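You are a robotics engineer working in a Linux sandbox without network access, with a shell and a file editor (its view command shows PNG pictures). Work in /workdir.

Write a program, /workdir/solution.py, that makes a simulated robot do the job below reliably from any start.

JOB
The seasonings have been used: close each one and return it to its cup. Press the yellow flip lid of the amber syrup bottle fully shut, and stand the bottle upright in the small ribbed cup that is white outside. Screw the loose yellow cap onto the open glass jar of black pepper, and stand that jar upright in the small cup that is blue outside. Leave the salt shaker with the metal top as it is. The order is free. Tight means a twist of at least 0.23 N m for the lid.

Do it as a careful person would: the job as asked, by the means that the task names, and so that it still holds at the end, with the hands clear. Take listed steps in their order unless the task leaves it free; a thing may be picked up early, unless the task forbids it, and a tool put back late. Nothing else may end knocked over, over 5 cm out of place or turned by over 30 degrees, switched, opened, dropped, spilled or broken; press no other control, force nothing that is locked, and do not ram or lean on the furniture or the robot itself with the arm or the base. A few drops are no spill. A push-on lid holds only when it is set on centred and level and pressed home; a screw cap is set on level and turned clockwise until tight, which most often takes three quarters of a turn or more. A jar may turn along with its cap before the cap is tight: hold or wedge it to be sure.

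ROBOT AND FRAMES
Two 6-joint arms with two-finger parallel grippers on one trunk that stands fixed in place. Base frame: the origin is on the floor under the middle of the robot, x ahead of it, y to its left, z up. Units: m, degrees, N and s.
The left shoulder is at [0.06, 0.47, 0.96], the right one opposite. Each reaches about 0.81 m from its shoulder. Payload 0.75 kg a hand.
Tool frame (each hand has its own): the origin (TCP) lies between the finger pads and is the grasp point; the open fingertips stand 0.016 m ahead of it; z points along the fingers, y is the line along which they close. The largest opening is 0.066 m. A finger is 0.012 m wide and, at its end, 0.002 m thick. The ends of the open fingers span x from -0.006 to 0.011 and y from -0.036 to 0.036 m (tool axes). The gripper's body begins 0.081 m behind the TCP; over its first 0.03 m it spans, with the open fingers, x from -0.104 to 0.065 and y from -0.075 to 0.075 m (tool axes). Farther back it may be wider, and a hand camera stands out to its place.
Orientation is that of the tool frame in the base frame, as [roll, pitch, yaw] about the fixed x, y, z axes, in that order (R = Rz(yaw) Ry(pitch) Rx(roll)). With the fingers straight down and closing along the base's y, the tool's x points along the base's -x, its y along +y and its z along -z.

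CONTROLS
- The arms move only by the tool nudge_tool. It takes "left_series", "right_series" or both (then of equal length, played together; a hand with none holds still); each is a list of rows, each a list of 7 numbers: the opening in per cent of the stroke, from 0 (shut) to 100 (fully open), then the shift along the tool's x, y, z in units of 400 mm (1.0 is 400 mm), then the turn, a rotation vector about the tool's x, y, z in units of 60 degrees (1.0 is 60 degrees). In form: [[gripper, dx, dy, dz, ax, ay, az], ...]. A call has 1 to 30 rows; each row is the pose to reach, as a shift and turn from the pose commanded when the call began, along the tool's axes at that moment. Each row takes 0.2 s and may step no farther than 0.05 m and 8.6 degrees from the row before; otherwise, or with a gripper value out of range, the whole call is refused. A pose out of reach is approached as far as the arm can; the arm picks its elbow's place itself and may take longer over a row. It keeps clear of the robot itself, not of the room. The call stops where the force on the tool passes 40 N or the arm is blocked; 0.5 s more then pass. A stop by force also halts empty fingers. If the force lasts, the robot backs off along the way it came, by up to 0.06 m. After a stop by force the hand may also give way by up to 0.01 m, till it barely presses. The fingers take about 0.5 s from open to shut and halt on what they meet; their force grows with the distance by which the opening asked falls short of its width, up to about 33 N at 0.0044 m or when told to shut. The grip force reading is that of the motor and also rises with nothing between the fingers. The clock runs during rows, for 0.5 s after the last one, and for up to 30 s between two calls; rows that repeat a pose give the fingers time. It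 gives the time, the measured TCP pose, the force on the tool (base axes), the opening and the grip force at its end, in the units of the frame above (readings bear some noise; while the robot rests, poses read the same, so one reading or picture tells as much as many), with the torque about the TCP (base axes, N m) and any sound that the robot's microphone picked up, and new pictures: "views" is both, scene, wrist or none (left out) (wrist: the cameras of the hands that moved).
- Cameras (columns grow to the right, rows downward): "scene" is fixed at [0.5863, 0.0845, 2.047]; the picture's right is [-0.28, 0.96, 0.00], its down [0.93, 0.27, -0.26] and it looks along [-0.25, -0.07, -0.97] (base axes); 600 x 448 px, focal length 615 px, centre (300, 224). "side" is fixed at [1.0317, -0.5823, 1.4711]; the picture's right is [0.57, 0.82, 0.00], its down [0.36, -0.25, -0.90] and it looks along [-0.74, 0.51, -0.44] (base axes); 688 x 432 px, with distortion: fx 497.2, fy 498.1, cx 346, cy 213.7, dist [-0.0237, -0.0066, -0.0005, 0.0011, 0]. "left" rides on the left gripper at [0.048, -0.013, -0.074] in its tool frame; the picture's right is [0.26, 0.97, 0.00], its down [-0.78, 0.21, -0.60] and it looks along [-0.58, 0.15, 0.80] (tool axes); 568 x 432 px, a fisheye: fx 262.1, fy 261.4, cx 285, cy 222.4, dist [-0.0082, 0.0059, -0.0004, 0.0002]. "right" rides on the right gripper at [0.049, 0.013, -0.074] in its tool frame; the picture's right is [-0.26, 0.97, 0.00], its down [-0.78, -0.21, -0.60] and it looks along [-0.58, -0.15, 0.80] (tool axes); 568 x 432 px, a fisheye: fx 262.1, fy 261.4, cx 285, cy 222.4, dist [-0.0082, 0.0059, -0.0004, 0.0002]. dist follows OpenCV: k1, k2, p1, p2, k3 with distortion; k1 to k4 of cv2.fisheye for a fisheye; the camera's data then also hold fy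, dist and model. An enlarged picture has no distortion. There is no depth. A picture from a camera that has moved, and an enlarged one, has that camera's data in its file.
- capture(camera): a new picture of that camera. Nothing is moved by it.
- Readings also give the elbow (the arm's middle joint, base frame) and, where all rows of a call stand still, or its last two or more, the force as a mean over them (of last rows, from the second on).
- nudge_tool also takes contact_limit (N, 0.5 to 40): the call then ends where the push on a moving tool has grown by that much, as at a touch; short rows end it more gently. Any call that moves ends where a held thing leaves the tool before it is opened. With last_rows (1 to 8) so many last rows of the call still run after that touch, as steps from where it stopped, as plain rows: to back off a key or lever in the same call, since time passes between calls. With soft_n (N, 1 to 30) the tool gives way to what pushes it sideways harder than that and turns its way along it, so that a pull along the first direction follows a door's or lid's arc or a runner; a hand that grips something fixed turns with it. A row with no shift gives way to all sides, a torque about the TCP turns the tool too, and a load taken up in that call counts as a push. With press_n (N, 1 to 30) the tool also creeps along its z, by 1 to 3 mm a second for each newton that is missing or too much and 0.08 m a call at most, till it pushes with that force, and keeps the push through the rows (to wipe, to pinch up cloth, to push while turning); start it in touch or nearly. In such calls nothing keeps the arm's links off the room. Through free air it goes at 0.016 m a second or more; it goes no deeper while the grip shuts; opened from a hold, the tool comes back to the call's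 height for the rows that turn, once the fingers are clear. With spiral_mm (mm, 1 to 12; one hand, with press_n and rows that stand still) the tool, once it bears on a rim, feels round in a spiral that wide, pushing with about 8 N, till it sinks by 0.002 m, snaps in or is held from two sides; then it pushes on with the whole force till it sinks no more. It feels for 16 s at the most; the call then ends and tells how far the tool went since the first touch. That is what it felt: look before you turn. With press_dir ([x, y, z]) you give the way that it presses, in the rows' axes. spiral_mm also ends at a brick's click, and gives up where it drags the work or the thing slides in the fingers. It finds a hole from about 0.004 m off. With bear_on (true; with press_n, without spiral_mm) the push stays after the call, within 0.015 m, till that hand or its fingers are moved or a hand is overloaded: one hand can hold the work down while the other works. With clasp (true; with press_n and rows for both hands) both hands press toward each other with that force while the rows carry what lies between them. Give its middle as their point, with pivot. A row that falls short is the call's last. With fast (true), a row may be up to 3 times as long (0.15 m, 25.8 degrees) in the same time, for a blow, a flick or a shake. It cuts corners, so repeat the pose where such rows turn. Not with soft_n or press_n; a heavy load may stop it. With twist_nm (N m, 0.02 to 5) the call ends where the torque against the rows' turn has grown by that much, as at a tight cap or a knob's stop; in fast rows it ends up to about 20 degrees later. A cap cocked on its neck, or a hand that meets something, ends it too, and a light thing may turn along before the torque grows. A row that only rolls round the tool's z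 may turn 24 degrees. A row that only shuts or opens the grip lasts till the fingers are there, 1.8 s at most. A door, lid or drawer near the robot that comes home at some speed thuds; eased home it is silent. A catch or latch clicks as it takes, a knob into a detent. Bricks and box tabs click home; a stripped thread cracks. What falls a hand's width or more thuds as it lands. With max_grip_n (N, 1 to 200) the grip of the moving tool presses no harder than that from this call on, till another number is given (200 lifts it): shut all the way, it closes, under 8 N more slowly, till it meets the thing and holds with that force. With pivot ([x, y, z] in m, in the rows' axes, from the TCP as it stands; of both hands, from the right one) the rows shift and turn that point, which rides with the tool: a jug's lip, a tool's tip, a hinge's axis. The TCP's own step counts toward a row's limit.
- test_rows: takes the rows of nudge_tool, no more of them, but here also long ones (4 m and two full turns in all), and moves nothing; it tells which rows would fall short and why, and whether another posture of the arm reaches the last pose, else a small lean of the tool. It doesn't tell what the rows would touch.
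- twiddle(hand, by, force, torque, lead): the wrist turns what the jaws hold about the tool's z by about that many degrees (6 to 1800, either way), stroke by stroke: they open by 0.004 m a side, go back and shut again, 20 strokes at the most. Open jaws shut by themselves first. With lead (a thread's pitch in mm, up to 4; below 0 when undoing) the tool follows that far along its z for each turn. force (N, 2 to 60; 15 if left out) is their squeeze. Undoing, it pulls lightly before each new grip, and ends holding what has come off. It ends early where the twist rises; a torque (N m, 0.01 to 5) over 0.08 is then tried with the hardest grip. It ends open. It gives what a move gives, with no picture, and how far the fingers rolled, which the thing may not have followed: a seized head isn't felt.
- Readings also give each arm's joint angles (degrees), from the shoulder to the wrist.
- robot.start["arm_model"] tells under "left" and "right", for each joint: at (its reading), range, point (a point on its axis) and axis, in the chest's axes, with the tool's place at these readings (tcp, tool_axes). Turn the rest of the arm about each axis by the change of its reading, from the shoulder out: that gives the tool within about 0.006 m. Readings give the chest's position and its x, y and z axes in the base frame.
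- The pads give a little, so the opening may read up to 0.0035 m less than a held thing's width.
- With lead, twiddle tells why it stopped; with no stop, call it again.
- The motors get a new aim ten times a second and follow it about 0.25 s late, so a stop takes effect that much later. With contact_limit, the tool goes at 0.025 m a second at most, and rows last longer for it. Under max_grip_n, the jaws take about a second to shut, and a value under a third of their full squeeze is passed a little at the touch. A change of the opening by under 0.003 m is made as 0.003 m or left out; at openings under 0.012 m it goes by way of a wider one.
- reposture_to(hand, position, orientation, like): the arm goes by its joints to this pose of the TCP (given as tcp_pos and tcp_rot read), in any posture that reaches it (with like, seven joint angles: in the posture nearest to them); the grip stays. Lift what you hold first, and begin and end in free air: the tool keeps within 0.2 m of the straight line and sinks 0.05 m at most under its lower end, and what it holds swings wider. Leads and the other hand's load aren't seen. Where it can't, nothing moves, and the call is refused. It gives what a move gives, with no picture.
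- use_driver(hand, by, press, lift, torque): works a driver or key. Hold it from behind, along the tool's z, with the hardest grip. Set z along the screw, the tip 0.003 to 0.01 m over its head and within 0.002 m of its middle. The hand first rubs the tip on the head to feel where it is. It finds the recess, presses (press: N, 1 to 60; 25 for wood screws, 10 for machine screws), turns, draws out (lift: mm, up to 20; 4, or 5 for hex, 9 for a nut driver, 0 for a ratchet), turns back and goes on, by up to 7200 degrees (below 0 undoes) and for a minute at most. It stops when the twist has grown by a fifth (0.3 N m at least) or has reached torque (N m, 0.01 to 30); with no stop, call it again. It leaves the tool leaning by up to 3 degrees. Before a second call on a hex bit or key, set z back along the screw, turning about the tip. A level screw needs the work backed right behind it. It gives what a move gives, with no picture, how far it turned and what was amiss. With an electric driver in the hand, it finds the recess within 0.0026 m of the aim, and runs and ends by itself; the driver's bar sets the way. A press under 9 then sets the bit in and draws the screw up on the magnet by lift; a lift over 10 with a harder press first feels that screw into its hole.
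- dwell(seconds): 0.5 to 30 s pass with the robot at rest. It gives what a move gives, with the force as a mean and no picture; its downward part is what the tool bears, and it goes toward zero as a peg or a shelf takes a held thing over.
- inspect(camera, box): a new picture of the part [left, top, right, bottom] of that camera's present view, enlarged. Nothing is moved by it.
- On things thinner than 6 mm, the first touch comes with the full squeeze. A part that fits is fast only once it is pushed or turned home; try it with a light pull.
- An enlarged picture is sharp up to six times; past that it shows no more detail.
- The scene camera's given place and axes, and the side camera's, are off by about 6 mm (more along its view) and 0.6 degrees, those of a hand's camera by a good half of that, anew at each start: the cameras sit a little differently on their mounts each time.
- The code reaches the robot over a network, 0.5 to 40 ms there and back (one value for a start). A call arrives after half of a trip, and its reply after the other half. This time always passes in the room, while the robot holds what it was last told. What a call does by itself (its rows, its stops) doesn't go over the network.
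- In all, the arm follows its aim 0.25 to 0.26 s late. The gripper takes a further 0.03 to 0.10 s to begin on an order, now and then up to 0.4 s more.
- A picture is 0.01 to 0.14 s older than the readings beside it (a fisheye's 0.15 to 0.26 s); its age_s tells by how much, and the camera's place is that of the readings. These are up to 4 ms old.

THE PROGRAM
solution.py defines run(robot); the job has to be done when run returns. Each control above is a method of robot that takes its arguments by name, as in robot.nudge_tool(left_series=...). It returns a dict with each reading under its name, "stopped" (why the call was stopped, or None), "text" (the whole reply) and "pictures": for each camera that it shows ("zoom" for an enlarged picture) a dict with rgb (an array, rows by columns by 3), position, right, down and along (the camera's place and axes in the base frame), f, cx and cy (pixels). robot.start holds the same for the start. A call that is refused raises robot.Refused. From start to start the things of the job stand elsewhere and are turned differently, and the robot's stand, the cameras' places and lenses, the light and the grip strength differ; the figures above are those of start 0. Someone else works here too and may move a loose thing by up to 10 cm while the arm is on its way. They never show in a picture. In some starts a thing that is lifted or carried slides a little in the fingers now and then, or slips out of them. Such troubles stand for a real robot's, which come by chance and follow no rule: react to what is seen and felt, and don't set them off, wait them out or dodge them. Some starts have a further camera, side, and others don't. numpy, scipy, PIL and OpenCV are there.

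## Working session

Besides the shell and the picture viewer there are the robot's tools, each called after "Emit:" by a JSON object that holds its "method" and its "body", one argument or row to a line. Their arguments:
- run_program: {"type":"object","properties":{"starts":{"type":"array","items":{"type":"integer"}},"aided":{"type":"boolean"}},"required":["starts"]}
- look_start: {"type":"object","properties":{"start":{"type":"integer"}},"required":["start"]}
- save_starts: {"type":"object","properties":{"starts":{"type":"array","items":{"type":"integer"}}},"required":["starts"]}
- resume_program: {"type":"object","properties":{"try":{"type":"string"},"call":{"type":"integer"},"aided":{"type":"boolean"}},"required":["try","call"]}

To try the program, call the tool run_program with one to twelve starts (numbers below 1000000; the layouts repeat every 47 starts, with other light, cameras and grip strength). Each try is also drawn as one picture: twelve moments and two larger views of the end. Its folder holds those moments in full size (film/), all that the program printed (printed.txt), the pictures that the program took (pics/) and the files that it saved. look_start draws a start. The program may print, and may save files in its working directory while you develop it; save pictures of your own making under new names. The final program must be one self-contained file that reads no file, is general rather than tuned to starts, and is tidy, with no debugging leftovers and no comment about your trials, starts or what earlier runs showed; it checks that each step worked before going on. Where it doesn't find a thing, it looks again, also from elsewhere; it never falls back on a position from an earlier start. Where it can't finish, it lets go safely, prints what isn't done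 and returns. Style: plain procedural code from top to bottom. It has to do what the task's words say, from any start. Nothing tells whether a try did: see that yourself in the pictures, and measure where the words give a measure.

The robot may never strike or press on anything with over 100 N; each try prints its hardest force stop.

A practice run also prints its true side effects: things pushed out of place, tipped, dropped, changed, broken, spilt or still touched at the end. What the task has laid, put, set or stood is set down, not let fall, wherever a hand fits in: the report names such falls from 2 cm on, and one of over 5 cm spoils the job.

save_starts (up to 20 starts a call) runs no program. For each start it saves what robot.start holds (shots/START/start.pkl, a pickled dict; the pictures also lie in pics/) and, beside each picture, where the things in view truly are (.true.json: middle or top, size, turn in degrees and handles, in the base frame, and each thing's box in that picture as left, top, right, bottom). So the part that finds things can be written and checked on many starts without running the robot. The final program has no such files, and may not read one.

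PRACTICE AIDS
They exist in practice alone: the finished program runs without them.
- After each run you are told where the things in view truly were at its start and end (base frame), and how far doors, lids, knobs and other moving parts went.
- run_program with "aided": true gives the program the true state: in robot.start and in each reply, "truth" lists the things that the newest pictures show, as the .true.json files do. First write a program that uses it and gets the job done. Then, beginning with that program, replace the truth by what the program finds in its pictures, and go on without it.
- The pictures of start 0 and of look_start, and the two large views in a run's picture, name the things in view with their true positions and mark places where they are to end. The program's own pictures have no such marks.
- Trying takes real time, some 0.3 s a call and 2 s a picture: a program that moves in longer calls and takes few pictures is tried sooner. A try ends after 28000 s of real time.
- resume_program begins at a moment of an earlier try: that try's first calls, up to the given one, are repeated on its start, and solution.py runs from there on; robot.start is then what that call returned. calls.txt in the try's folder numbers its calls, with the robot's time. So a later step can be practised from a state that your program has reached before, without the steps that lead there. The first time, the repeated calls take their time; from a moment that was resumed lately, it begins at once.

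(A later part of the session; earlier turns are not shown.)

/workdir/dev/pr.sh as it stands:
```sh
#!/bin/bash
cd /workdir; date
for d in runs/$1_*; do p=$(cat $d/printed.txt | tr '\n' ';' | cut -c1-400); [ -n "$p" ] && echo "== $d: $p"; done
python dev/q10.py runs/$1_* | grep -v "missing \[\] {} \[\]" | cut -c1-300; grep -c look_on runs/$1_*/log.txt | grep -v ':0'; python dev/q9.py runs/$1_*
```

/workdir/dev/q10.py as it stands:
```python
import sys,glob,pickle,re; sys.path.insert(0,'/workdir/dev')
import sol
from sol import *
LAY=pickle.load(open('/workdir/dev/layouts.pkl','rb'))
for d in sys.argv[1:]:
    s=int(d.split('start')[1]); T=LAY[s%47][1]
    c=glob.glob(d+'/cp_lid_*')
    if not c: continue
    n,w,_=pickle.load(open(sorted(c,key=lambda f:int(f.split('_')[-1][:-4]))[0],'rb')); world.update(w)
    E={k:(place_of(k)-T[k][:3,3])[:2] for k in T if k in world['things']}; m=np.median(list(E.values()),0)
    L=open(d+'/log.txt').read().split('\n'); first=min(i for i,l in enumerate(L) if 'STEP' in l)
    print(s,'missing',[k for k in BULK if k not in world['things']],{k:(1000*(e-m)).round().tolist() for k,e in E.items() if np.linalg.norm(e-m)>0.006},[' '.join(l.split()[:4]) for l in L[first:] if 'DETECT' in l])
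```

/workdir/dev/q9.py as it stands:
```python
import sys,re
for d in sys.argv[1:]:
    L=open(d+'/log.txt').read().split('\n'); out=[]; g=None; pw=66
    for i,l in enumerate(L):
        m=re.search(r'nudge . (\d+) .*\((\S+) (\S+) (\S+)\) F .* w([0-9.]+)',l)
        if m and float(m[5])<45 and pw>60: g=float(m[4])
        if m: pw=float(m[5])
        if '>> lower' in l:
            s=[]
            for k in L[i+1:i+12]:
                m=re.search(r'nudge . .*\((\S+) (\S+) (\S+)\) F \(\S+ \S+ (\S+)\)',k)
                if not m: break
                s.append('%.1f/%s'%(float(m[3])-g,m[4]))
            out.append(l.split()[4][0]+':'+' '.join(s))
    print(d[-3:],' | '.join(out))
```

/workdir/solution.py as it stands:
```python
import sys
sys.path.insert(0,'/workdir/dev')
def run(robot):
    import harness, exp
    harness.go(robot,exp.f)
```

Emit:
{"method": "run_program", "body": {
  "starts": [175,176,179,180,183,184,185,186,187,162,165,146]
}}

```text
start 175: the program ran to its end; ended at 382 s after 221 calls; force stops 0; side effects: none; picture: runs/040_start175/film.png
truly, at the start (base frame, m): cane syrup bottle flip lid middle [0.524, -0.21, 1.102], turned to 80.0 degrees (shut 0.0, open 150.0); cane syrup bottle middle [0.541, -0.219, 0.998], turned 63.0 degrees; fat dish top [0.354, -0.197, 0.923], turned -119.0 degrees; spice jar middle [0.428, -0.07, 0.965], turned 120.0 degrees; ramekin top [0.409, 0.286, 0.923], turned -66.0 degrees; salt shaker middle [0.502, -0.45, 0.959], turned -90.0 degrees; ramekin middle [0.409, 0.286, 0.938], turned -66.0 degrees; drippings dish middle [0.354, -0.197, 0.938], turned -119.0 degrees
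truly, at the end (base frame, m): cane syrup bottle flip lid middle [0.352, -0.195, 1.094], turned to -0.0 degrees (shut 0.0, open 150.0); cane syrup bottle middle [0.352, -0.195, 1.006], turned 80.0 degrees; fat dish top [0.354, -0.196, 0.923], turned -119.0 degrees; spice jar middle [0.409, 0.284, 0.973], turned 148.0 degrees; ramekin top [0.409, 0.286, 0.923], turned -66.0 degrees; lid middle [0.409, 0.284, 1.018], turned 17.0 degrees; salt shaker middle [0.502, -0.45, 0.959], turned -90.0 degrees; ramekin middle [0.409, 0.286, 0.938], turned -66.0 degrees; drippings dish middle [0.354, -0.196, 0.938], turned -119.0 degrees
truly, parts that move: cane syrup bottle flip lid turns from 0 (shut) to 150 (open) degrees: 80 at the start, -0 to 80 on the way, -0 at the end

start 176: the program ran to its end; ended at 391 s after 230 calls; force stops 0; side effects: none; picture: runs/040_start176/film.png
truly, at the start (base frame, m): cane syrup bottle flip lid middle [0.594, 0.047, 1.102], turned to 80.0 degrees (shut 0.0, open 150.0); cane syrup bottle middle [0.603, 0.03, 0.998], turned 29.0 degrees; fat dish top [0.498, -0.217, 0.923], turned -86.0 degrees; spice jar middle [0.41, 0.164, 0.965], turned 178.0 degrees; ramekin top [0.402, 0.354, 0.923], turned -81.0 degrees; ramekin middle [0.402, 0.354, 0.938], turned -81.0 degrees; salt shaker middle [0.5, -0.333, 0.959], turned -90.0 degrees; lid middle [0.5, 0.257, 0.924], turned -90.0 degrees; drippings dish middle [0.498, -0.217, 0.938], turned -86.0 degrees
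truly, at the end (base frame, m): cane syrup bottle flip lid middle [0.499, -0.218, 1.094], turned to -0.0 degrees (shut 0.0, open 150.0); cane syrup bottle middle [0.499, -0.218, 1.006], turned -10.0 degrees; fat dish top [0.498, -0.217, 0.923], turned -86.0 degrees; spice jar middle [0.402, 0.354, 0.973], turned -163.0 degrees; ramekin top [0.402, 0.354, 0.923], turned -81.0 degrees; lid middle [0.402, 0.354, 1.018], turned 15.0 degrees; ramekin middle [0.402, 0.354, 0.938], turned -81.0 degrees; salt shaker middle [0.5, -0.333, 0.959], turned -90.0 degrees; drippings dish middle [0.498, -0.217, 0.938], turned -86.0 degrees
truly, parts that move: cane syrup bottle flip lid turns from 0 (shut) to 150 (open) degrees: 80 at the start, -0 to 80 on the way, -0 at the end

start 179: the program ran to its end; ended at 331 s after 185 calls; force stops 0; side effects: none; picture: runs/040_start179/film.png
truly, at the start (base frame, m): cane syrup bottle flip lid middle [0.379, -0.028, 1.102], turned to 80.0 degrees (shut 0.0, open 150.0); cane syrup bottle middle [0.397, -0.034, 0.998], turned 72.0 degrees; fat dish top [0.365, -0.238, 0.923], turned -8.0 degrees; spice jar middle [0.398, 0.138, 0.965], turned 165.0 degrees; ramekin top [0.491, 0.328, 0.923], turned 150.0 degrees; salt shaker middle [0.519, -0.4, 0.959], turned -90.0 degrees; ramekin middle [0.491, 0.328, 0.938], turned 150.0 degrees; drippings dish middle [0.365, -0.238, 0.938], turned -8.0 degrees; lid middle [0.519, 0.19, 0.924], turned -90.0 degrees
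truly, at the end (base frame, m): cane syrup bottle flip lid middle [0.364, -0.237, 1.094], turned to -0.0 degrees (shut 0.0, open 150.0); cane syrup bottle middle [0.364, -0.237, 1.006], turned 56.0 degrees; fat dish top [0.365, -0.238, 0.923], turned -8.0 degrees; spice jar middle [0.491, 0.328, 0.973], turned -169.0 degrees; ramekin top [0.491, 0.328, 0.923], turned 151.0 degrees; lid middle [0.491, 0.328, 1.018], turned 26.0 degrees; salt shaker middle [0.519, -0.4, 0.959], turned -90.0 degrees; ramekin middle [0.491, 0.328, 0.938], turned 151.0 degrees; drippings dish middle [0.365, -0.238, 0.938], turned -8.0 degrees
truly, parts that move: cane syrup bottle flip lid turns from 0 (shut) to 150 (open) degrees: 80 at the start, -0 to 80 on the way, -0 at the end

start 180: the program ran to its end; ended at 380 s after 218 calls; force stops 0; side effects: none; picture: runs/040_start180/film.png
truly, at the start (base frame, m): cane syrup bottle flip lid middle [0.435, -0.106, 1.102], turned to 80.0 degrees (shut 0.0, open 150.0); cane syrup bottle middle [0.449, -0.093, 0.998], turned 133.0 degrees; fat dish top [0.597, -0.247, 0.923], turned 75.0 degrees; spice jar middle [0.454, 0.005, 0.965], turned -146.0 degrees; ramekin top [0.438, 0.363, 0.923], turned 132.0 degrees; ramekin middle [0.438, 0.363, 0.938], turned 132.0 degrees; salt shaker middle [0.55, -0.392, 0.959], turned -90.0 degrees; drippings dish middle [0.597, -0.247, 0.938], turned 75.0 degrees; lid middle [0.55, 0.198, 0.924], turned -90.0 degrees
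truly, at the end (base frame, m): cane syrup bottle flip lid middle [0.6, -0.247, 1.094], turned to -0.0 degrees (shut 0.0, open 150.0); cane syrup bottle middle [0.6, -0.247, 1.006], turned 111.0 degrees; fat dish top [0.597, -0.247, 0.923], turned 75.0 degrees; spice jar middle [0.441, 0.362, 0.973], turned -120.0 degrees; ramekin top [0.438, 0.363, 0.923], turned 132.0 degrees; lid middle [0.441, 0.362, 1.018], turned 20.0 degrees; ramekin middle [0.438, 0.363, 0.938], turned 132.0 degrees; salt shaker middle [0.55, -0.392, 0.959], turned -90.0 degrees; drippings dish middle [0.597, -0.247, 0.938], turned 75.0 degrees
truly, parts that move: cane syrup bottle flip lid turns from 0 (shut) to 150 (open) degrees: 80 at the start, -0 to 80 on the way, -0 at the end; disposer button slides from 0 (shut) to 6 (open) mm: -0 at the start, -0 to -0 on the way, -0 at the end; soap spout collar turns from 0 (shut) to 60 (open) degrees: 0 at the start, 0 to 0 on the way, 0 at the end; soap pump slides from 0 (shut) to 14 (open) mm: -0 at the start, -0 to -0 on the way, -0 at the end

start 183: the program ran to its end; ended at 385 s after 218 calls; force stops 0; side effects: none; picture: runs/040_start183/film.png
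truly, at the start (base frame, m): cane syrup bottle flip lid middle [0.472, -0.036, 1.102], turned to 80.0 degrees (shut 0.0, open 150.0); cane syrup bottle middle [0.458, -0.048, 0.998], turned -49.0 degrees; fat dish top [0.393, -0.192, 0.923], turned -94.0 degrees; spice jar middle [0.594, 0.085, 0.965], turned 35.0 degrees; ramekin top [0.434, 0.231, 0.923], turned 164.0 degrees; salt shaker middle [0.5, -0.457, 0.959], turned -90.0 degrees; ramekin middle [0.434, 0.231, 0.938], turned 164.0 degrees; drippings dish middle [0.393, -0.192, 0.938], turned -94.0 degrees
truly, at the end (base frame, m): cane syrup bottle flip lid middle [0.393, -0.191, 1.094], turned to -0.0 degrees (shut 0.0, open 150.0); cane syrup bottle middle [0.393, -0.191, 1.006], turned -56.0 degrees; fat dish top [0.393, -0.192, 0.923], turned -94.0 degrees; spice jar middle [0.437, 0.23, 0.973], turned 41.0 degrees; ramekin top [0.434, 0.231, 0.923], turned 164.0 degrees; salt shaker middle [0.5, -0.457, 0.959], turned -90.0 degrees; lid middle [0.437, 0.23, 1.018], turned 15.0 degrees; ramekin middle [0.434, 0.231, 0.938], turned 164.0 degrees; drippings dish middle [0.393, -0.192, 0.938], turned -94.0 degrees
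truly, parts that move: cane syrup bottle flip lid turns from 0 (shut) to 150 (open) degrees: 80 at the start, -0 to 80 on the way, -0 at the end

start 184: the program ran to its end; ended at 410 s after 229 calls; force stops 0; side effects: none; picture: runs/040_start184/film.png
truly, at the start (base frame, m): cane syrup bottle flip lid middle [0.568, -0.023, 1.102], turned to 80.0 degrees (shut 0.0, open 150.0); cane syrup bottle middle [0.571, -0.042, 0.998], turned 9.0 degrees; fat dish top [0.365, -0.17, 0.923], turned -105.0 degrees; spice jar middle [0.34, 0.238, 0.965], turned 17.0 degrees; ramekin top [0.336, 0.341, 0.923], turned -174.0 degrees; ramekin middle [0.336, 0.341, 0.938], turned -174.0 degrees; salt shaker middle [0.45, -0.312, 0.959], turned -90.0 degrees; lid middle [0.45, 0.278, 0.924], turned -90.0 degrees; drippings dish middle [0.365, -0.17, 0.938], turned -105.0 degrees
truly, at the end (base frame, m): cane syrup bottle flip lid middle [0.366, -0.17, 1.094], turned to -0.0 degrees (shut 0.0, open 150.0); cane syrup bottle middle [0.366, -0.169, 1.006], turned 12.0 degrees; fat dish top [0.365, -0.17, 0.923], turned -105.0 degrees; spice jar middle [0.337, 0.342, 0.973], turned 24.0 degrees; ramekin top [0.336, 0.341, 0.923], turned -174.0 degrees; lid middle [0.337, 0.342, 1.018], turned -1.0 degrees; ramekin middle [0.336, 0.341, 0.938], turned -174.0 degrees; salt shaker middle [0.45, -0.312, 0.959], turned -90.0 degrees; drippings dish middle [0.365, -0.17, 0.938], turned -105.0 degrees
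truly, parts that move: cane syrup bottle flip lid turns from 0 (shut) to 150 (open) degrees: 80 at the start, -0 to 80 on the way, -0 at the end

start 185: the program ran to its end; ended at 392 s after 219 calls; force stops 0; side effects: none; picture: runs/040_start185/film.png
truly, at the start (base frame, m): cane syrup bottle flip lid middle [0.563, 0.0, 1.102], turned to 80.0 degrees (shut 0.0, open 150.0); cane syrup bottle middle [0.58, 0.007, 0.998], turned 113.0 degrees; fat dish top [0.466, -0.262, 0.923], turned -70.0 degrees; spice jar middle [0.586, 0.168, 0.965], turned 135.0 degrees; ramekin top [0.632, 0.363, 0.923], turned -178.0 degrees; drippings dish middle [0.466, -0.262, 0.938], turned -70.0 degrees; salt shaker middle [0.587, -0.35, 0.959], turned -90.0 degrees; ramekin middle [0.632, 0.363, 0.938], turned -178.0 degrees; lid middle [0.587, 0.24, 0.924], turned -90.0 degrees
truly, at the end (base frame, m): cane syrup bottle flip lid middle [0.467, -0.26, 1.094], turned to -0.0 degrees (shut 0.0, open 150.0); cane syrup bottle middle [0.466, -0.26, 1.006], turned 98.0 degrees; fat dish top [0.466, -0.262, 0.923], turned -70.0 degrees; spice jar middle [0.633, 0.361, 0.973], turned 152.0 degrees; ramekin top [0.632, 0.363, 0.923], turned -178.0 degrees; lid middle [0.633, 0.361, 1.018], turned -10.0 degrees; drippings dish middle [0.466, -0.262, 0.938], turned -70.0 degrees; salt shaker middle [0.587, -0.35, 0.959], turned -90.0 degrees; ramekin middle [0.632, 0.363, 0.938], turned -178.0 degrees
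truly, parts that move: cane syrup bottle flip lid turns from 0 (shut) to 150 (open) degrees: 80 at the start, -0 to 80 on the way, -0 at the end

start 186: the program ran to its end; ended at 375 s after 218 calls; force stops 0; side effects: none; picture: runs/040_start186/film.png
truly, at the start (base frame, m): cane syrup bottle flip lid middle [0.493, -0.037, 1.102], turned to 80.0 degrees (shut 0.0, open 150.0); cane syrup bottle middle [0.474, -0.033, 0.998], turned -102.0 degrees; fat dish top [0.549, -0.194, 0.923], turned -73.0 degrees; spice jar middle [0.476, 0.1, 0.965], turned -152.0 degrees; ramekin top [0.333, 0.337, 0.923], turned 104.0 degrees; ramekin middle [0.333, 0.337, 0.938], turned 104.0 degrees; salt shaker middle [0.45, -0.358, 0.959], turned -90.0 degrees; lid middle [0.45, 0.232, 0.924], turned -90.0 degrees; drippings dish middle [0.549, -0.194, 0.938], turned -73.0 degrees
truly, at the end (base frame, m): cane syrup bottle flip lid middle [0.551, -0.193, 1.094], turned to -0.0 degrees (shut 0.0, open 150.0); cane syrup bottle middle [0.552, -0.194, 1.006], turned -118.0 degrees; fat dish top [0.549, -0.194, 0.923], turned -73.0 degrees; spice jar middle [0.335, 0.337, 0.973], turned -135.0 degrees; ramekin top [0.333, 0.337, 0.923], turned 104.0 degrees; lid middle [0.335, 0.337, 1.018], turned 15.0 degrees; salt shaker middle [0.45, -0.358, 0.959], turned -90.0 degrees; ramekin middle [0.333, 0.337, 0.938], turned 104.0 degrees; drippings dish middle [0.549, -0.194, 0.938], turned -73.0 degrees
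truly, parts that move: cane syrup bottle flip lid turns from 0 (shut) to 150 (open) degrees: 80 at the start, -0 to 80 on the way, -0 at the end

start 187: the program ran to its end; ended at 335 s after 195 calls; force stops 0; side effects: none; picture: runs/040_start187/film.png
truly, at the start (base frame, m): cane syrup bottle flip lid middle [0.556, -0.026, 1.102], turned to 80.0 degrees (shut 0.0, open 150.0); cane syrup bottle middle [0.549, -0.008, 0.998], turned -160.0 degrees; fat dish top [0.503, -0.201, 0.923], turned -151.0 degrees; spice jar middle [0.35, 0.134, 0.965], turned 36.0 degrees; ramekin top [0.402, 0.256, 0.923], turned 18.0 degrees; salt shaker middle [0.497, -0.4, 0.959], turned -90.0 degrees; ramekin middle [0.402, 0.256, 0.938], turned 18.0 degrees; drippings dish middle [0.503, -0.201, 0.938], turned -151.0 degrees; lid middle [0.497, 0.19, 0.924], turned -90.0 degrees
truly, at the end (base frame, m): cane syrup bottle flip lid middle [0.502, -0.199, 1.094], turned to -0.0 degrees (shut 0.0, open 150.0); cane syrup bottle middle [0.502, -0.199, 1.006], turned -172.0 degrees; fat dish top [0.503, -0.201, 0.923], turned -151.0 degrees; spice jar middle [0.401, 0.257, 0.973], turned 44.0 degrees; ramekin top [0.402, 0.256, 0.923], turned 18.0 degrees; lid middle [0.401, 0.257, 1.018], turned 3.0 degrees; salt shaker middle [0.497, -0.4, 0.959], turned -90.0 degrees; ramekin middle [0.402, 0.256, 0.938], turned 18.0 degrees; drippings dish middle [0.503, -0.201, 0.938], turned -151.0 degrees
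truly, parts that move: cane syrup bottle flip lid turns from 0 (shut) to 150 (open) degrees: 80 at the start, -0 to 80 on the way, -0 at the end

start 162: the program ran to its end; ended at 387 s after 218 calls; force stops 0; side effects: none; picture: runs/040_start162/film.png
truly, at the start (base frame, m): cane syrup bottle flip lid middle [0.425, -0.047, 1.102], turned to 80.0 degrees (shut 0.0, open 150.0); cane syrup bottle middle [0.414, -0.062, 0.998], turned -36.0 degrees; fat dish top [0.547, -0.295, 0.923], turned -64.0 degrees; spice jar middle [0.367, 0.025, 0.965], turned 121.0 degrees; ramekin top [0.508, 0.341, 0.923], turned -31.0 degrees; salt shaker middle [0.45, -0.448, 0.959], turned -90.0 degrees; ramekin middle [0.508, 0.341, 0.938], turned -31.0 degrees; drippings dish middle [0.547, -0.295, 0.938], turned -64.0 degrees; lid middle [0.45, 0.142, 0.924], turned -90.0 degrees
truly, at the end (base frame, m): cane syrup bottle flip lid middle [0.551, -0.292, 1.094], turned to -0.0 degrees (shut 0.0, open 150.0); cane syrup bottle middle [0.551, -0.292, 1.006], turned -65.0 degrees; fat dish top [0.547, -0.294, 0.923], turned -64.0 degrees; spice jar middle [0.511, 0.341, 0.973], turned 160.0 degrees; ramekin top [0.508, 0.341, 0.923], turned -31.0 degrees; salt shaker middle [0.45, -0.448, 0.959], turned -90.0 degrees; lid middle [0.511, 0.341, 1.018], turned 32.0 degrees; ramekin middle [0.508, 0.341, 0.938], turned -31.0 degrees; drippings dish middle [0.547, -0.294, 0.938], turned -64.0 degrees
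truly, parts that move: cane syrup bottle flip lid turns from 0 (shut) to 150 (open) degrees: 80 at the start, -0 to 80 on the way, -0 at the end

start 165: the program ran to its end; ended at 404 s after 225 calls; force stops 0; side effects: none; picture: runs/040_start165/film.png
truly, at the start (base frame, m): cane syrup bottle flip lid middle [0.479, -0.022, 1.102], turned to 80.0 degrees (shut 0.0, open 150.0); cane syrup bottle middle [0.483, -0.041, 0.998], turned 12.0 degrees; fat dish top [0.609, -0.157, 0.923], turned -105.0 degrees; spice jar middle [0.494, 0.033, 0.965], turned 137.0 degrees; ramekin top [0.435, 0.381, 0.923], turned 140.0 degrees; ramekin middle [0.435, 0.381, 0.938], turned 140.0 degrees; salt shaker middle [0.611, -0.35, 0.959], turned -90.0 degrees
truly, at the end (base frame, m): cane syrup bottle flip lid middle [0.61, -0.155, 1.094], turned to -0.0 degrees (shut 0.0, open 150.0); cane syrup bottle middle [0.61, -0.154, 1.006], turned -3.0 degrees; fat dish top [0.609, -0.157, 0.923], turned -105.0 degrees; spice jar middle [0.437, 0.379, 0.973], turned 169.0 degrees; ramekin top [0.435, 0.381, 0.923], turned 140.0 degrees; lid middle [0.437, 0.379, 1.018], turned 16.0 degrees; ramekin middle [0.435, 0.381, 0.938], turned 140.0 degrees; salt shaker middle [0.611, -0.35, 0.959], turned -90.0 degrees
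truly, parts that move: cane syrup bottle flip lid turns from 0 (shut) to 150 (open) degrees: 80 at the start, -0 to 80 on the way, -0 at the end

start 146: the program ran to its end; ended at 427 s after 232 calls; force stops 0; side effects: none; picture: runs/040_start146/film.png
truly, at the start (base frame, m): cane syrup bottle flip lid middle [0.447, -0.109, 1.102], turned to 80.0 degrees (shut 0.0, open 150.0); cane syrup bottle middle [0.465, -0.103, 0.998], turned 107.0 degrees; fat dish top [0.505, -0.226, 0.923], turned 139.0 degrees; spice jar middle [0.463, 0.041, 0.965], turned -68.0 degrees; ramekin top [0.584, 0.379, 0.923], turned -32.0 degrees; salt shaker middle [0.534, -0.35, 0.959], turned -90.0 degrees; ramekin middle [0.584, 0.379, 0.938], turned -32.0 degrees; drippings dish middle [0.505, -0.226, 0.938], turned 139.0 degrees; lid middle [0.534, 0.24, 0.924], turned -90.0 degrees
truly, at the end (base frame, m): cane syrup bottle flip lid middle [0.509, -0.225, 1.094], turned to -0.0 degrees (shut 0.0, open 150.0); cane syrup bottle middle [0.509, -0.225, 1.006], turned 93.0 degrees; fat dish top [0.505, -0.226, 0.923], turned 139.0 degrees; spice jar middle [0.585, 0.378, 0.973], turned -31.0 degrees; ramekin top [0.584, 0.379, 0.923], turned -32.0 degrees; lid middle [0.585, 0.378, 1.018], turned 25.0 degrees; salt shaker middle [0.534, -0.35, 0.959], turned -90.0 degrees; ramekin middle [0.584, 0.379, 0.938], turned -32.0 degrees; drippings dish middle [0.505, -0.226, 0.938], turned 139.0 degrees
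truly, parts that move: cane syrup bottle flip lid turns from 0 (shut) to 150 (open) degrees: 80 at the start, -0 to 80 on the way, -0 at the end
```

```bash
cd /workdir; bash dev/pr.sh 040; grep -c study_hold runs/040_*/log.txt
```

```text
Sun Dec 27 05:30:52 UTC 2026
146 missing [] {'blue cup': [4.0, 4.0]} []
162 missing [] {} ['[25] DETECT white cup']
179 missing [] {} ['[55] DETECT shaker False', '[61] DETECT shaker False', '[67] DETECT shaker False', '[69] DETECT shaker False', '[70] DETECT shaker False', '[84] DETECT shaker False', '[151] DETECT shaker False', '[165] DETECT shaker False', '[172] DETECT shaker False', '[175] DETECT shaker False
146 b:-46.2/-0 -53.9/9 -53.7/12 | j:-12.7/6 -15.6/6 -15.8/5 | j:15.1/5 8.8/10 8.6/13
162 b:21.1/5 7.3/9 7.2/9 | j:7.5/6 0.4/9 0.4/8 | j:12.8/4 7.1/12 7.0/14
165 b:-4.2/2 -7.6/6 -7.6/6 | j:-12.6/6 -17.4/8 -17.6/7 | j:12.4/5 6.8/12 6.7/12
175 b:19.8/3 7.7/7 7.6/8 | j:3.2/5 0.3/7 0.3/5 | j:13.6/5 8.1/5 8.2/-0
176 b:5.4/4 0.4/4 0.4/6 | b:6.1/4 -4.7/8 -4.8/10 | j:11.9/6 6.6/11 6.7/14
179 b:12.0/5 8.3/8 8.2/8 | j:12.4/4 7.9/8 7.9/8
180 b:20.0/4 14.4/3 10.6/5 10.6/6 10.6/7 10.5/8 10.5/8 | j:4.7/6 2.1/10 2.1/12 | j:12.6/7 6.7/10 6.7/12
183 b:14.8/5 6.8/8 6.8/7 | j:4.6/7 3.0/1 2.7/5 | j:13.7/7 7.6/11 7.5/14
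184 b:-63.1/6 -67.6/6 -69.7/8 -69.7/7 | j:5.0/6 -0.5/12 -0.6/13 | j:13.4/6 6.3/9 6.1/12
185 b:13.7/6 9.8/7 9.7/7 | j:8.4/5 -0.8/10 -0.8/11 | j:10.9/4 4.4/10 4.5/12
186 b:13.6/5 7.8/6 7.9/7 | j:3.6/-2 -0.2/12 -0.2/14 | j:13.4/8 8.1/14 8.1/14
187 b:16.0/4 11.1/4 9.0/5 9.0/5 | j:9.2/6 7.6/4 7.6/-0
runs/040_start146/log.txt:1
runs/040_start162/log.txt:0
runs/040_start165/log.txt:2
runs/040_start175/log.txt:0
runs/040_start176/log.txt:1
runs/040_start179/log.txt:0
runs/040_start180/log.txt:0
runs/040_start183/log.txt:0
runs/040_start184/log.txt:1
runs/040_start185/log.txt:0
runs/040_start186/log.txt:0
runs/040_start187/log.txt:0
```

```bash
cd /workdir; for s in 146 165 176 184; do echo == $s; grep -B3 -A9 study_hold runs/040_start$s/log.txt | grep -v "^      ?" | cut -c1-170; done; cp dev/sol.py solution.py
```

```text
== 146
[88] >> set_down left jar
[88] >> hover left jar 1
[89] nudge l 19  (338.6 141.6 1003.4) F (11 -12 0) Mz -0.01 j6 2 w41.6 
[90] >> study_hold left jar
[90] >> side_view right
[91] nudge r 24  (316.3 -178.1 1180.5) F (-5 -9 -7) Mz -0.06 j6 2 w66.0 
[92] nudge r 9  (236.3 -83.2 1180.7) F (-4 -13 -13) Mz 0.02 j6 2 w66.0 
[94] nudge r 24  (375.2 -380.6 1178.3) F (12 5 11) Mz 0.03 j6 1 w66.0 
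[95] nudge r 9  (352.1 -473.1 1171.8) F (10 2 8) Mz 0.04 j6 1 w66.0 
[96] LOOK 93 right right .90/1.0 bottle .87/.5 lid .45/.5 blue .71/1.0 cap .89/1.0 jar .54/.7 white .75/.5 | err  
[96] LOOK 93 right right .90/1.0 bottle .89/.5 lid .48/.5 blue .74/1.0 cap .89/1.0 jar .58/.7 white .73/.5 | err  
[96] LOOK 96 left left .89/.5 cap .97/.8 jar .52/.9 | err  
[97] LOOK 97 scene bottle .67/.3 lid .71/.6 blue .86/1.0 cap .93/1.0 jar .61/.3 white .76/.7 shaker .28/.4 | err  
== 165
[45] nudge r 7  (481.0 -41.7 1076.2) F (-1 -1 3) Mz -0.02 j6 -1 w34.1 
[46] nudge r 5  (481.7 -40.2 1080.9) F (1 2 -14) Mz -0.04 j6 -1 w33.9 
[47] nudge r 4  (481.3 -42.6 1096.5) F (2 4 -12) Mz -0.05 j6 -1 w33.9 
[48] >> study_hold right bottle
[48] >> side_view left
[49] nudge l 24  (328.1 163.8 1179.3) F (-8 11 -12) Mz 0.11 j6 1 w65.4 
[50] nudge l 2  (319.2 147.9 1180.5) F (-9 12 -13) Mz 0.08 j6 1 w65.4 
[52] nudge l 24  (347.2 457.4 1178.7) F (11 -1 9) Mz 0.03 j6 1 w65.4 
[53] nudge l 2  (340.1 470.1 1177.4) F (9 -0 5) Mz -0.01 j6 1 w65.4 
[54] LOOK 51 left left .93/1.0 bottle .84/.6 lid .88/.5 blue .80/.4 cap .94/1.0 jar .63/1.0 | err  
[54] LOOK 51 left left .93/1.0 bottle .88/.6 lid .87/.5 blue .82/.4 cap .94/1.0 jar .65/1.0 | err  
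[54] LOOK 54 right right .77/.4 bottle .74/.4 lid .36/.4 | err  
[54] >> hover right bottle 1
--
[87] nudge l 7  (496.5 38.0 985.1) F (-12 10 0) Mz 0.07 j6 1 w42.2 
[88] nudge l 5  (498.0 37.6 999.2) F (-0 1 -7) Mz 0.03 j6 1 w42.2 
[89] nudge l 3  (498.3 38.1 1006.9) F (-3 4 -3) Mz -0.04 j6 1 w42.2 
[90] >> study_hold left jar
[90] >> side_view right
[91] nudge r 25  (335.3 -152.6 1178.5) F (-8 -11 -12) Mz 0.09 j6 0 w65.9 
[93] nudge r 25  (349.4 -469.0 1177.0) F (10 1 9) Mz -0.03 j6 0 w65.9 
[94] LOOK 92 right right .87/1.0 jar .72/.7 white .66/.5 shaker .46/1.0 | err  
[94] LOOK 92 right right .87/1.0 jar .68/.7 white .66/.5 shaker .47/1.0 | err  
[94] LOOK 94 left left .90/.6 jar .65/.9 | err  
[94] >> set_down left jar
[94] >> hover left jar 1
[95] nudge l 20  (379.4 141.7 1003.9) F (11 -12 0) Mz -0.07 j6 0 w42.2 
== 176
[72] nudge r 5  (417.3 -4.5 1097.3) F (-6 -6 -13) Mz 0.0 j6 -2 w36.9 
[73] nudge r 3  (419.6 -5.3 1100.1) F (-7 -11 -10) Mz 0.04 j6 -1 w36.9 
[74] nudge r 3  (418.8 -4.4 1100.6) F (-6 -7 -7) Mz 0.02 j6 -1 w36.9 
[75] >> study_hold right bottle
[75] >> side_view left
[76] nudge l 24  (313.9 178.7 1184.0) F (-7 9 -9) Mz -0.04 j6 -3 w65.6 
[77] nudge l 3  (297.7 148.6 1179.7) F (-7 10 -7) Mz -0.08 j6 -3 w65.6 
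[79] nudge l 24  (351.0 449.4 1173.3) F (10 -1 8) Mz 0.13 j6 -3 w65.6 
[80] nudge l 3  (340.1 472.3 1171.8) F (11 -1 9) Mz -0.05 j6 -3 w65.6 
[81] LOOK 78 left left .91/1.0 bottle .89/.7 lid .74/.4 blue .86/.5 cap .96/1.0 jar .59/1.0 white .80/.4 | err  
[81] LOOK 78 left left .91/1.0 bottle .86/.7 lid .71/.4 blue .87/.5 cap .97/1.0 jar .60/1.0 white .80/.4 | err  
[81] LOOK 81 right right .85/.5 bottle .84/.5 lid .84/.7 blue .81/.8 cap .95/1.0 jar .53/1.0 | err  
[81] >> hover right bottle 1
== 184
[58] LOOK 58 right right .76/.7 bottle .77/.5 lid .62/.5 | err  
[58] >> hover right bottle 4
[59] nudge r 6  (395.2 -151.9 1147.8) F (14 11 -5) Mz 0.03 j6 1 w38.4 
[60] >> study_hold right bottle
[60] >> side_view left
[61] nudge l 24  (304.6 177.9 1180.3) F (-7 10 -9) Mz 0.0 j6 -1 w65.9 
[62] nudge l 6  (257.1 115.7 1180.8) F (-5 12 -10) Mz -0.03 j6 -1 w65.9 
[64] nudge l 24  (360.4 410.9 1176.9) F (10 -3 7) Mz -0.03 j6 0 w65.9 
[65] nudge l 6  (344.2 470.5 1173.4) F (11 0 7) Mz -0.02 j6 0 w65.9 
[66] LOOK 63 left left .91/1.0 bottle .91/.8 lid .87/.5 cap .96/1.0 jar .54/.9 white .67/.8 shaker .10/.3 | err  
[66] LOOK 63 left left .92/1.0 bottle .94/.8 lid .86/.5 cap .96/1.0 jar .55/.9 white .67/.8 shaker .14/.3 | err  
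[66] LOOK 66 right right .81/.6 bottle .75/.5 lid .40/.4 | err  
[66] >> hover right bottle 4
```

Emit:
{"method": "run_program", "body": {
  "starts": [201,202]
}}

```text
start 201: the program ran to its end; ended at 365 s after 215 calls; force stops 0; side effects: none; picture: runs/041_start201/film.png
truly, at the start (base frame, m): cane syrup bottle flip lid middle [0.591, -0.229, 1.102], turned to 80.0 degrees (shut 0.0, open 150.0); cane syrup bottle middle [0.61, -0.233, 0.998], turned 78.0 degrees; fat dish top [0.446, -0.223, 0.923], turned -161.0 degrees; spice jar middle [0.366, 0.019, 0.965], turned 63.0 degrees; ramekin top [0.46, 0.226, 0.923], turned -90.0 degrees; salt shaker middle [0.5, -0.474, 0.959], turned -90.0 degrees; drippings dish middle [0.446, -0.223, 0.938], turned -161.0 degrees; ramekin middle [0.46, 0.226, 0.938], turned -90.0 degrees
truly, at the end (base frame, m): cane syrup bottle flip lid middle [0.449, -0.223, 1.094], turned to -0.0 degrees (shut 0.0, open 150.0); cane syrup bottle middle [0.448, -0.223, 1.006], turned 87.0 degrees; fat dish top [0.446, -0.223, 0.923], turned -161.0 degrees; spice jar middle [0.461, 0.225, 0.973], turned 87.0 degrees; ramekin top [0.46, 0.226, 0.923], turned -90.0 degrees; salt shaker middle [0.5, -0.474, 0.959], turned -90.0 degrees; lid middle [0.461, 0.225, 1.018], turned 13.0 degrees; ramekin middle [0.46, 0.226, 0.938], turned -90.0 degrees; drippings dish middle [0.446, -0.223, 0.938], turned -161.0 degrees
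truly, parts that move: cane syrup bottle flip lid turns from 0 (shut) to 150 (open) degrees: 80 at the start, -0 to 80 on the way, -0 at the end

start 202: the program ran to its end; ended at 417 s after 242 calls; force stops 0; side effects: none; picture: runs/041_start202/film.png
truly, at the start (base frame, m): cane syrup bottle flip lid middle [0.44, -0.05, 1.102], turned to 80.0 degrees (shut 0.0, open 150.0); cane syrup bottle middle [0.434, -0.068, 0.998], turned -17.0 degrees; fat dish top [0.465, -0.248, 0.923], turned 50.0 degrees; spice jar middle [0.398, 0.05, 0.965], turned -128.0 degrees; ramekin top [0.377, 0.318, 0.923], turned 163.0 degrees; salt shaker middle [0.366, -0.4, 0.959], turned -90.0 degrees; ramekin middle [0.377, 0.318, 0.938], turned 163.0 degrees; drippings dish middle [0.465, -0.248, 0.938], turned 50.0 degrees; lid middle [0.366, 0.19, 0.924], turned -90.0 degrees
truly, at the end (base frame, m): cane syrup bottle flip lid middle [0.466, -0.246, 1.094], turned to -0.0 degrees (shut 0.0, open 150.0); cane syrup bottle middle [0.466, -0.245, 1.006], turned -35.0 degrees; fat dish top [0.465, -0.248, 0.923], turned 50.0 degrees; spice jar middle [0.38, 0.316, 0.973], turned -100.0 degrees; ramekin top [0.377, 0.318, 0.923], turned 163.0 degrees; lid middle [0.38, 0.316, 1.018], turned 53.0 degrees; salt shaker middle [0.366, -0.4, 0.959], turned -90.0 degrees; ramekin middle [0.377, 0.318, 0.938], turned 163.0 degrees; drippings dish middle [0.465, -0.248, 0.938], turned 50.0 degrees
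truly, parts that move: cane syrup bottle flip lid turns from 0 (shut) to 150 (open) degrees: 80 at the start, -0 to 80 on the way, -0 at the end
```

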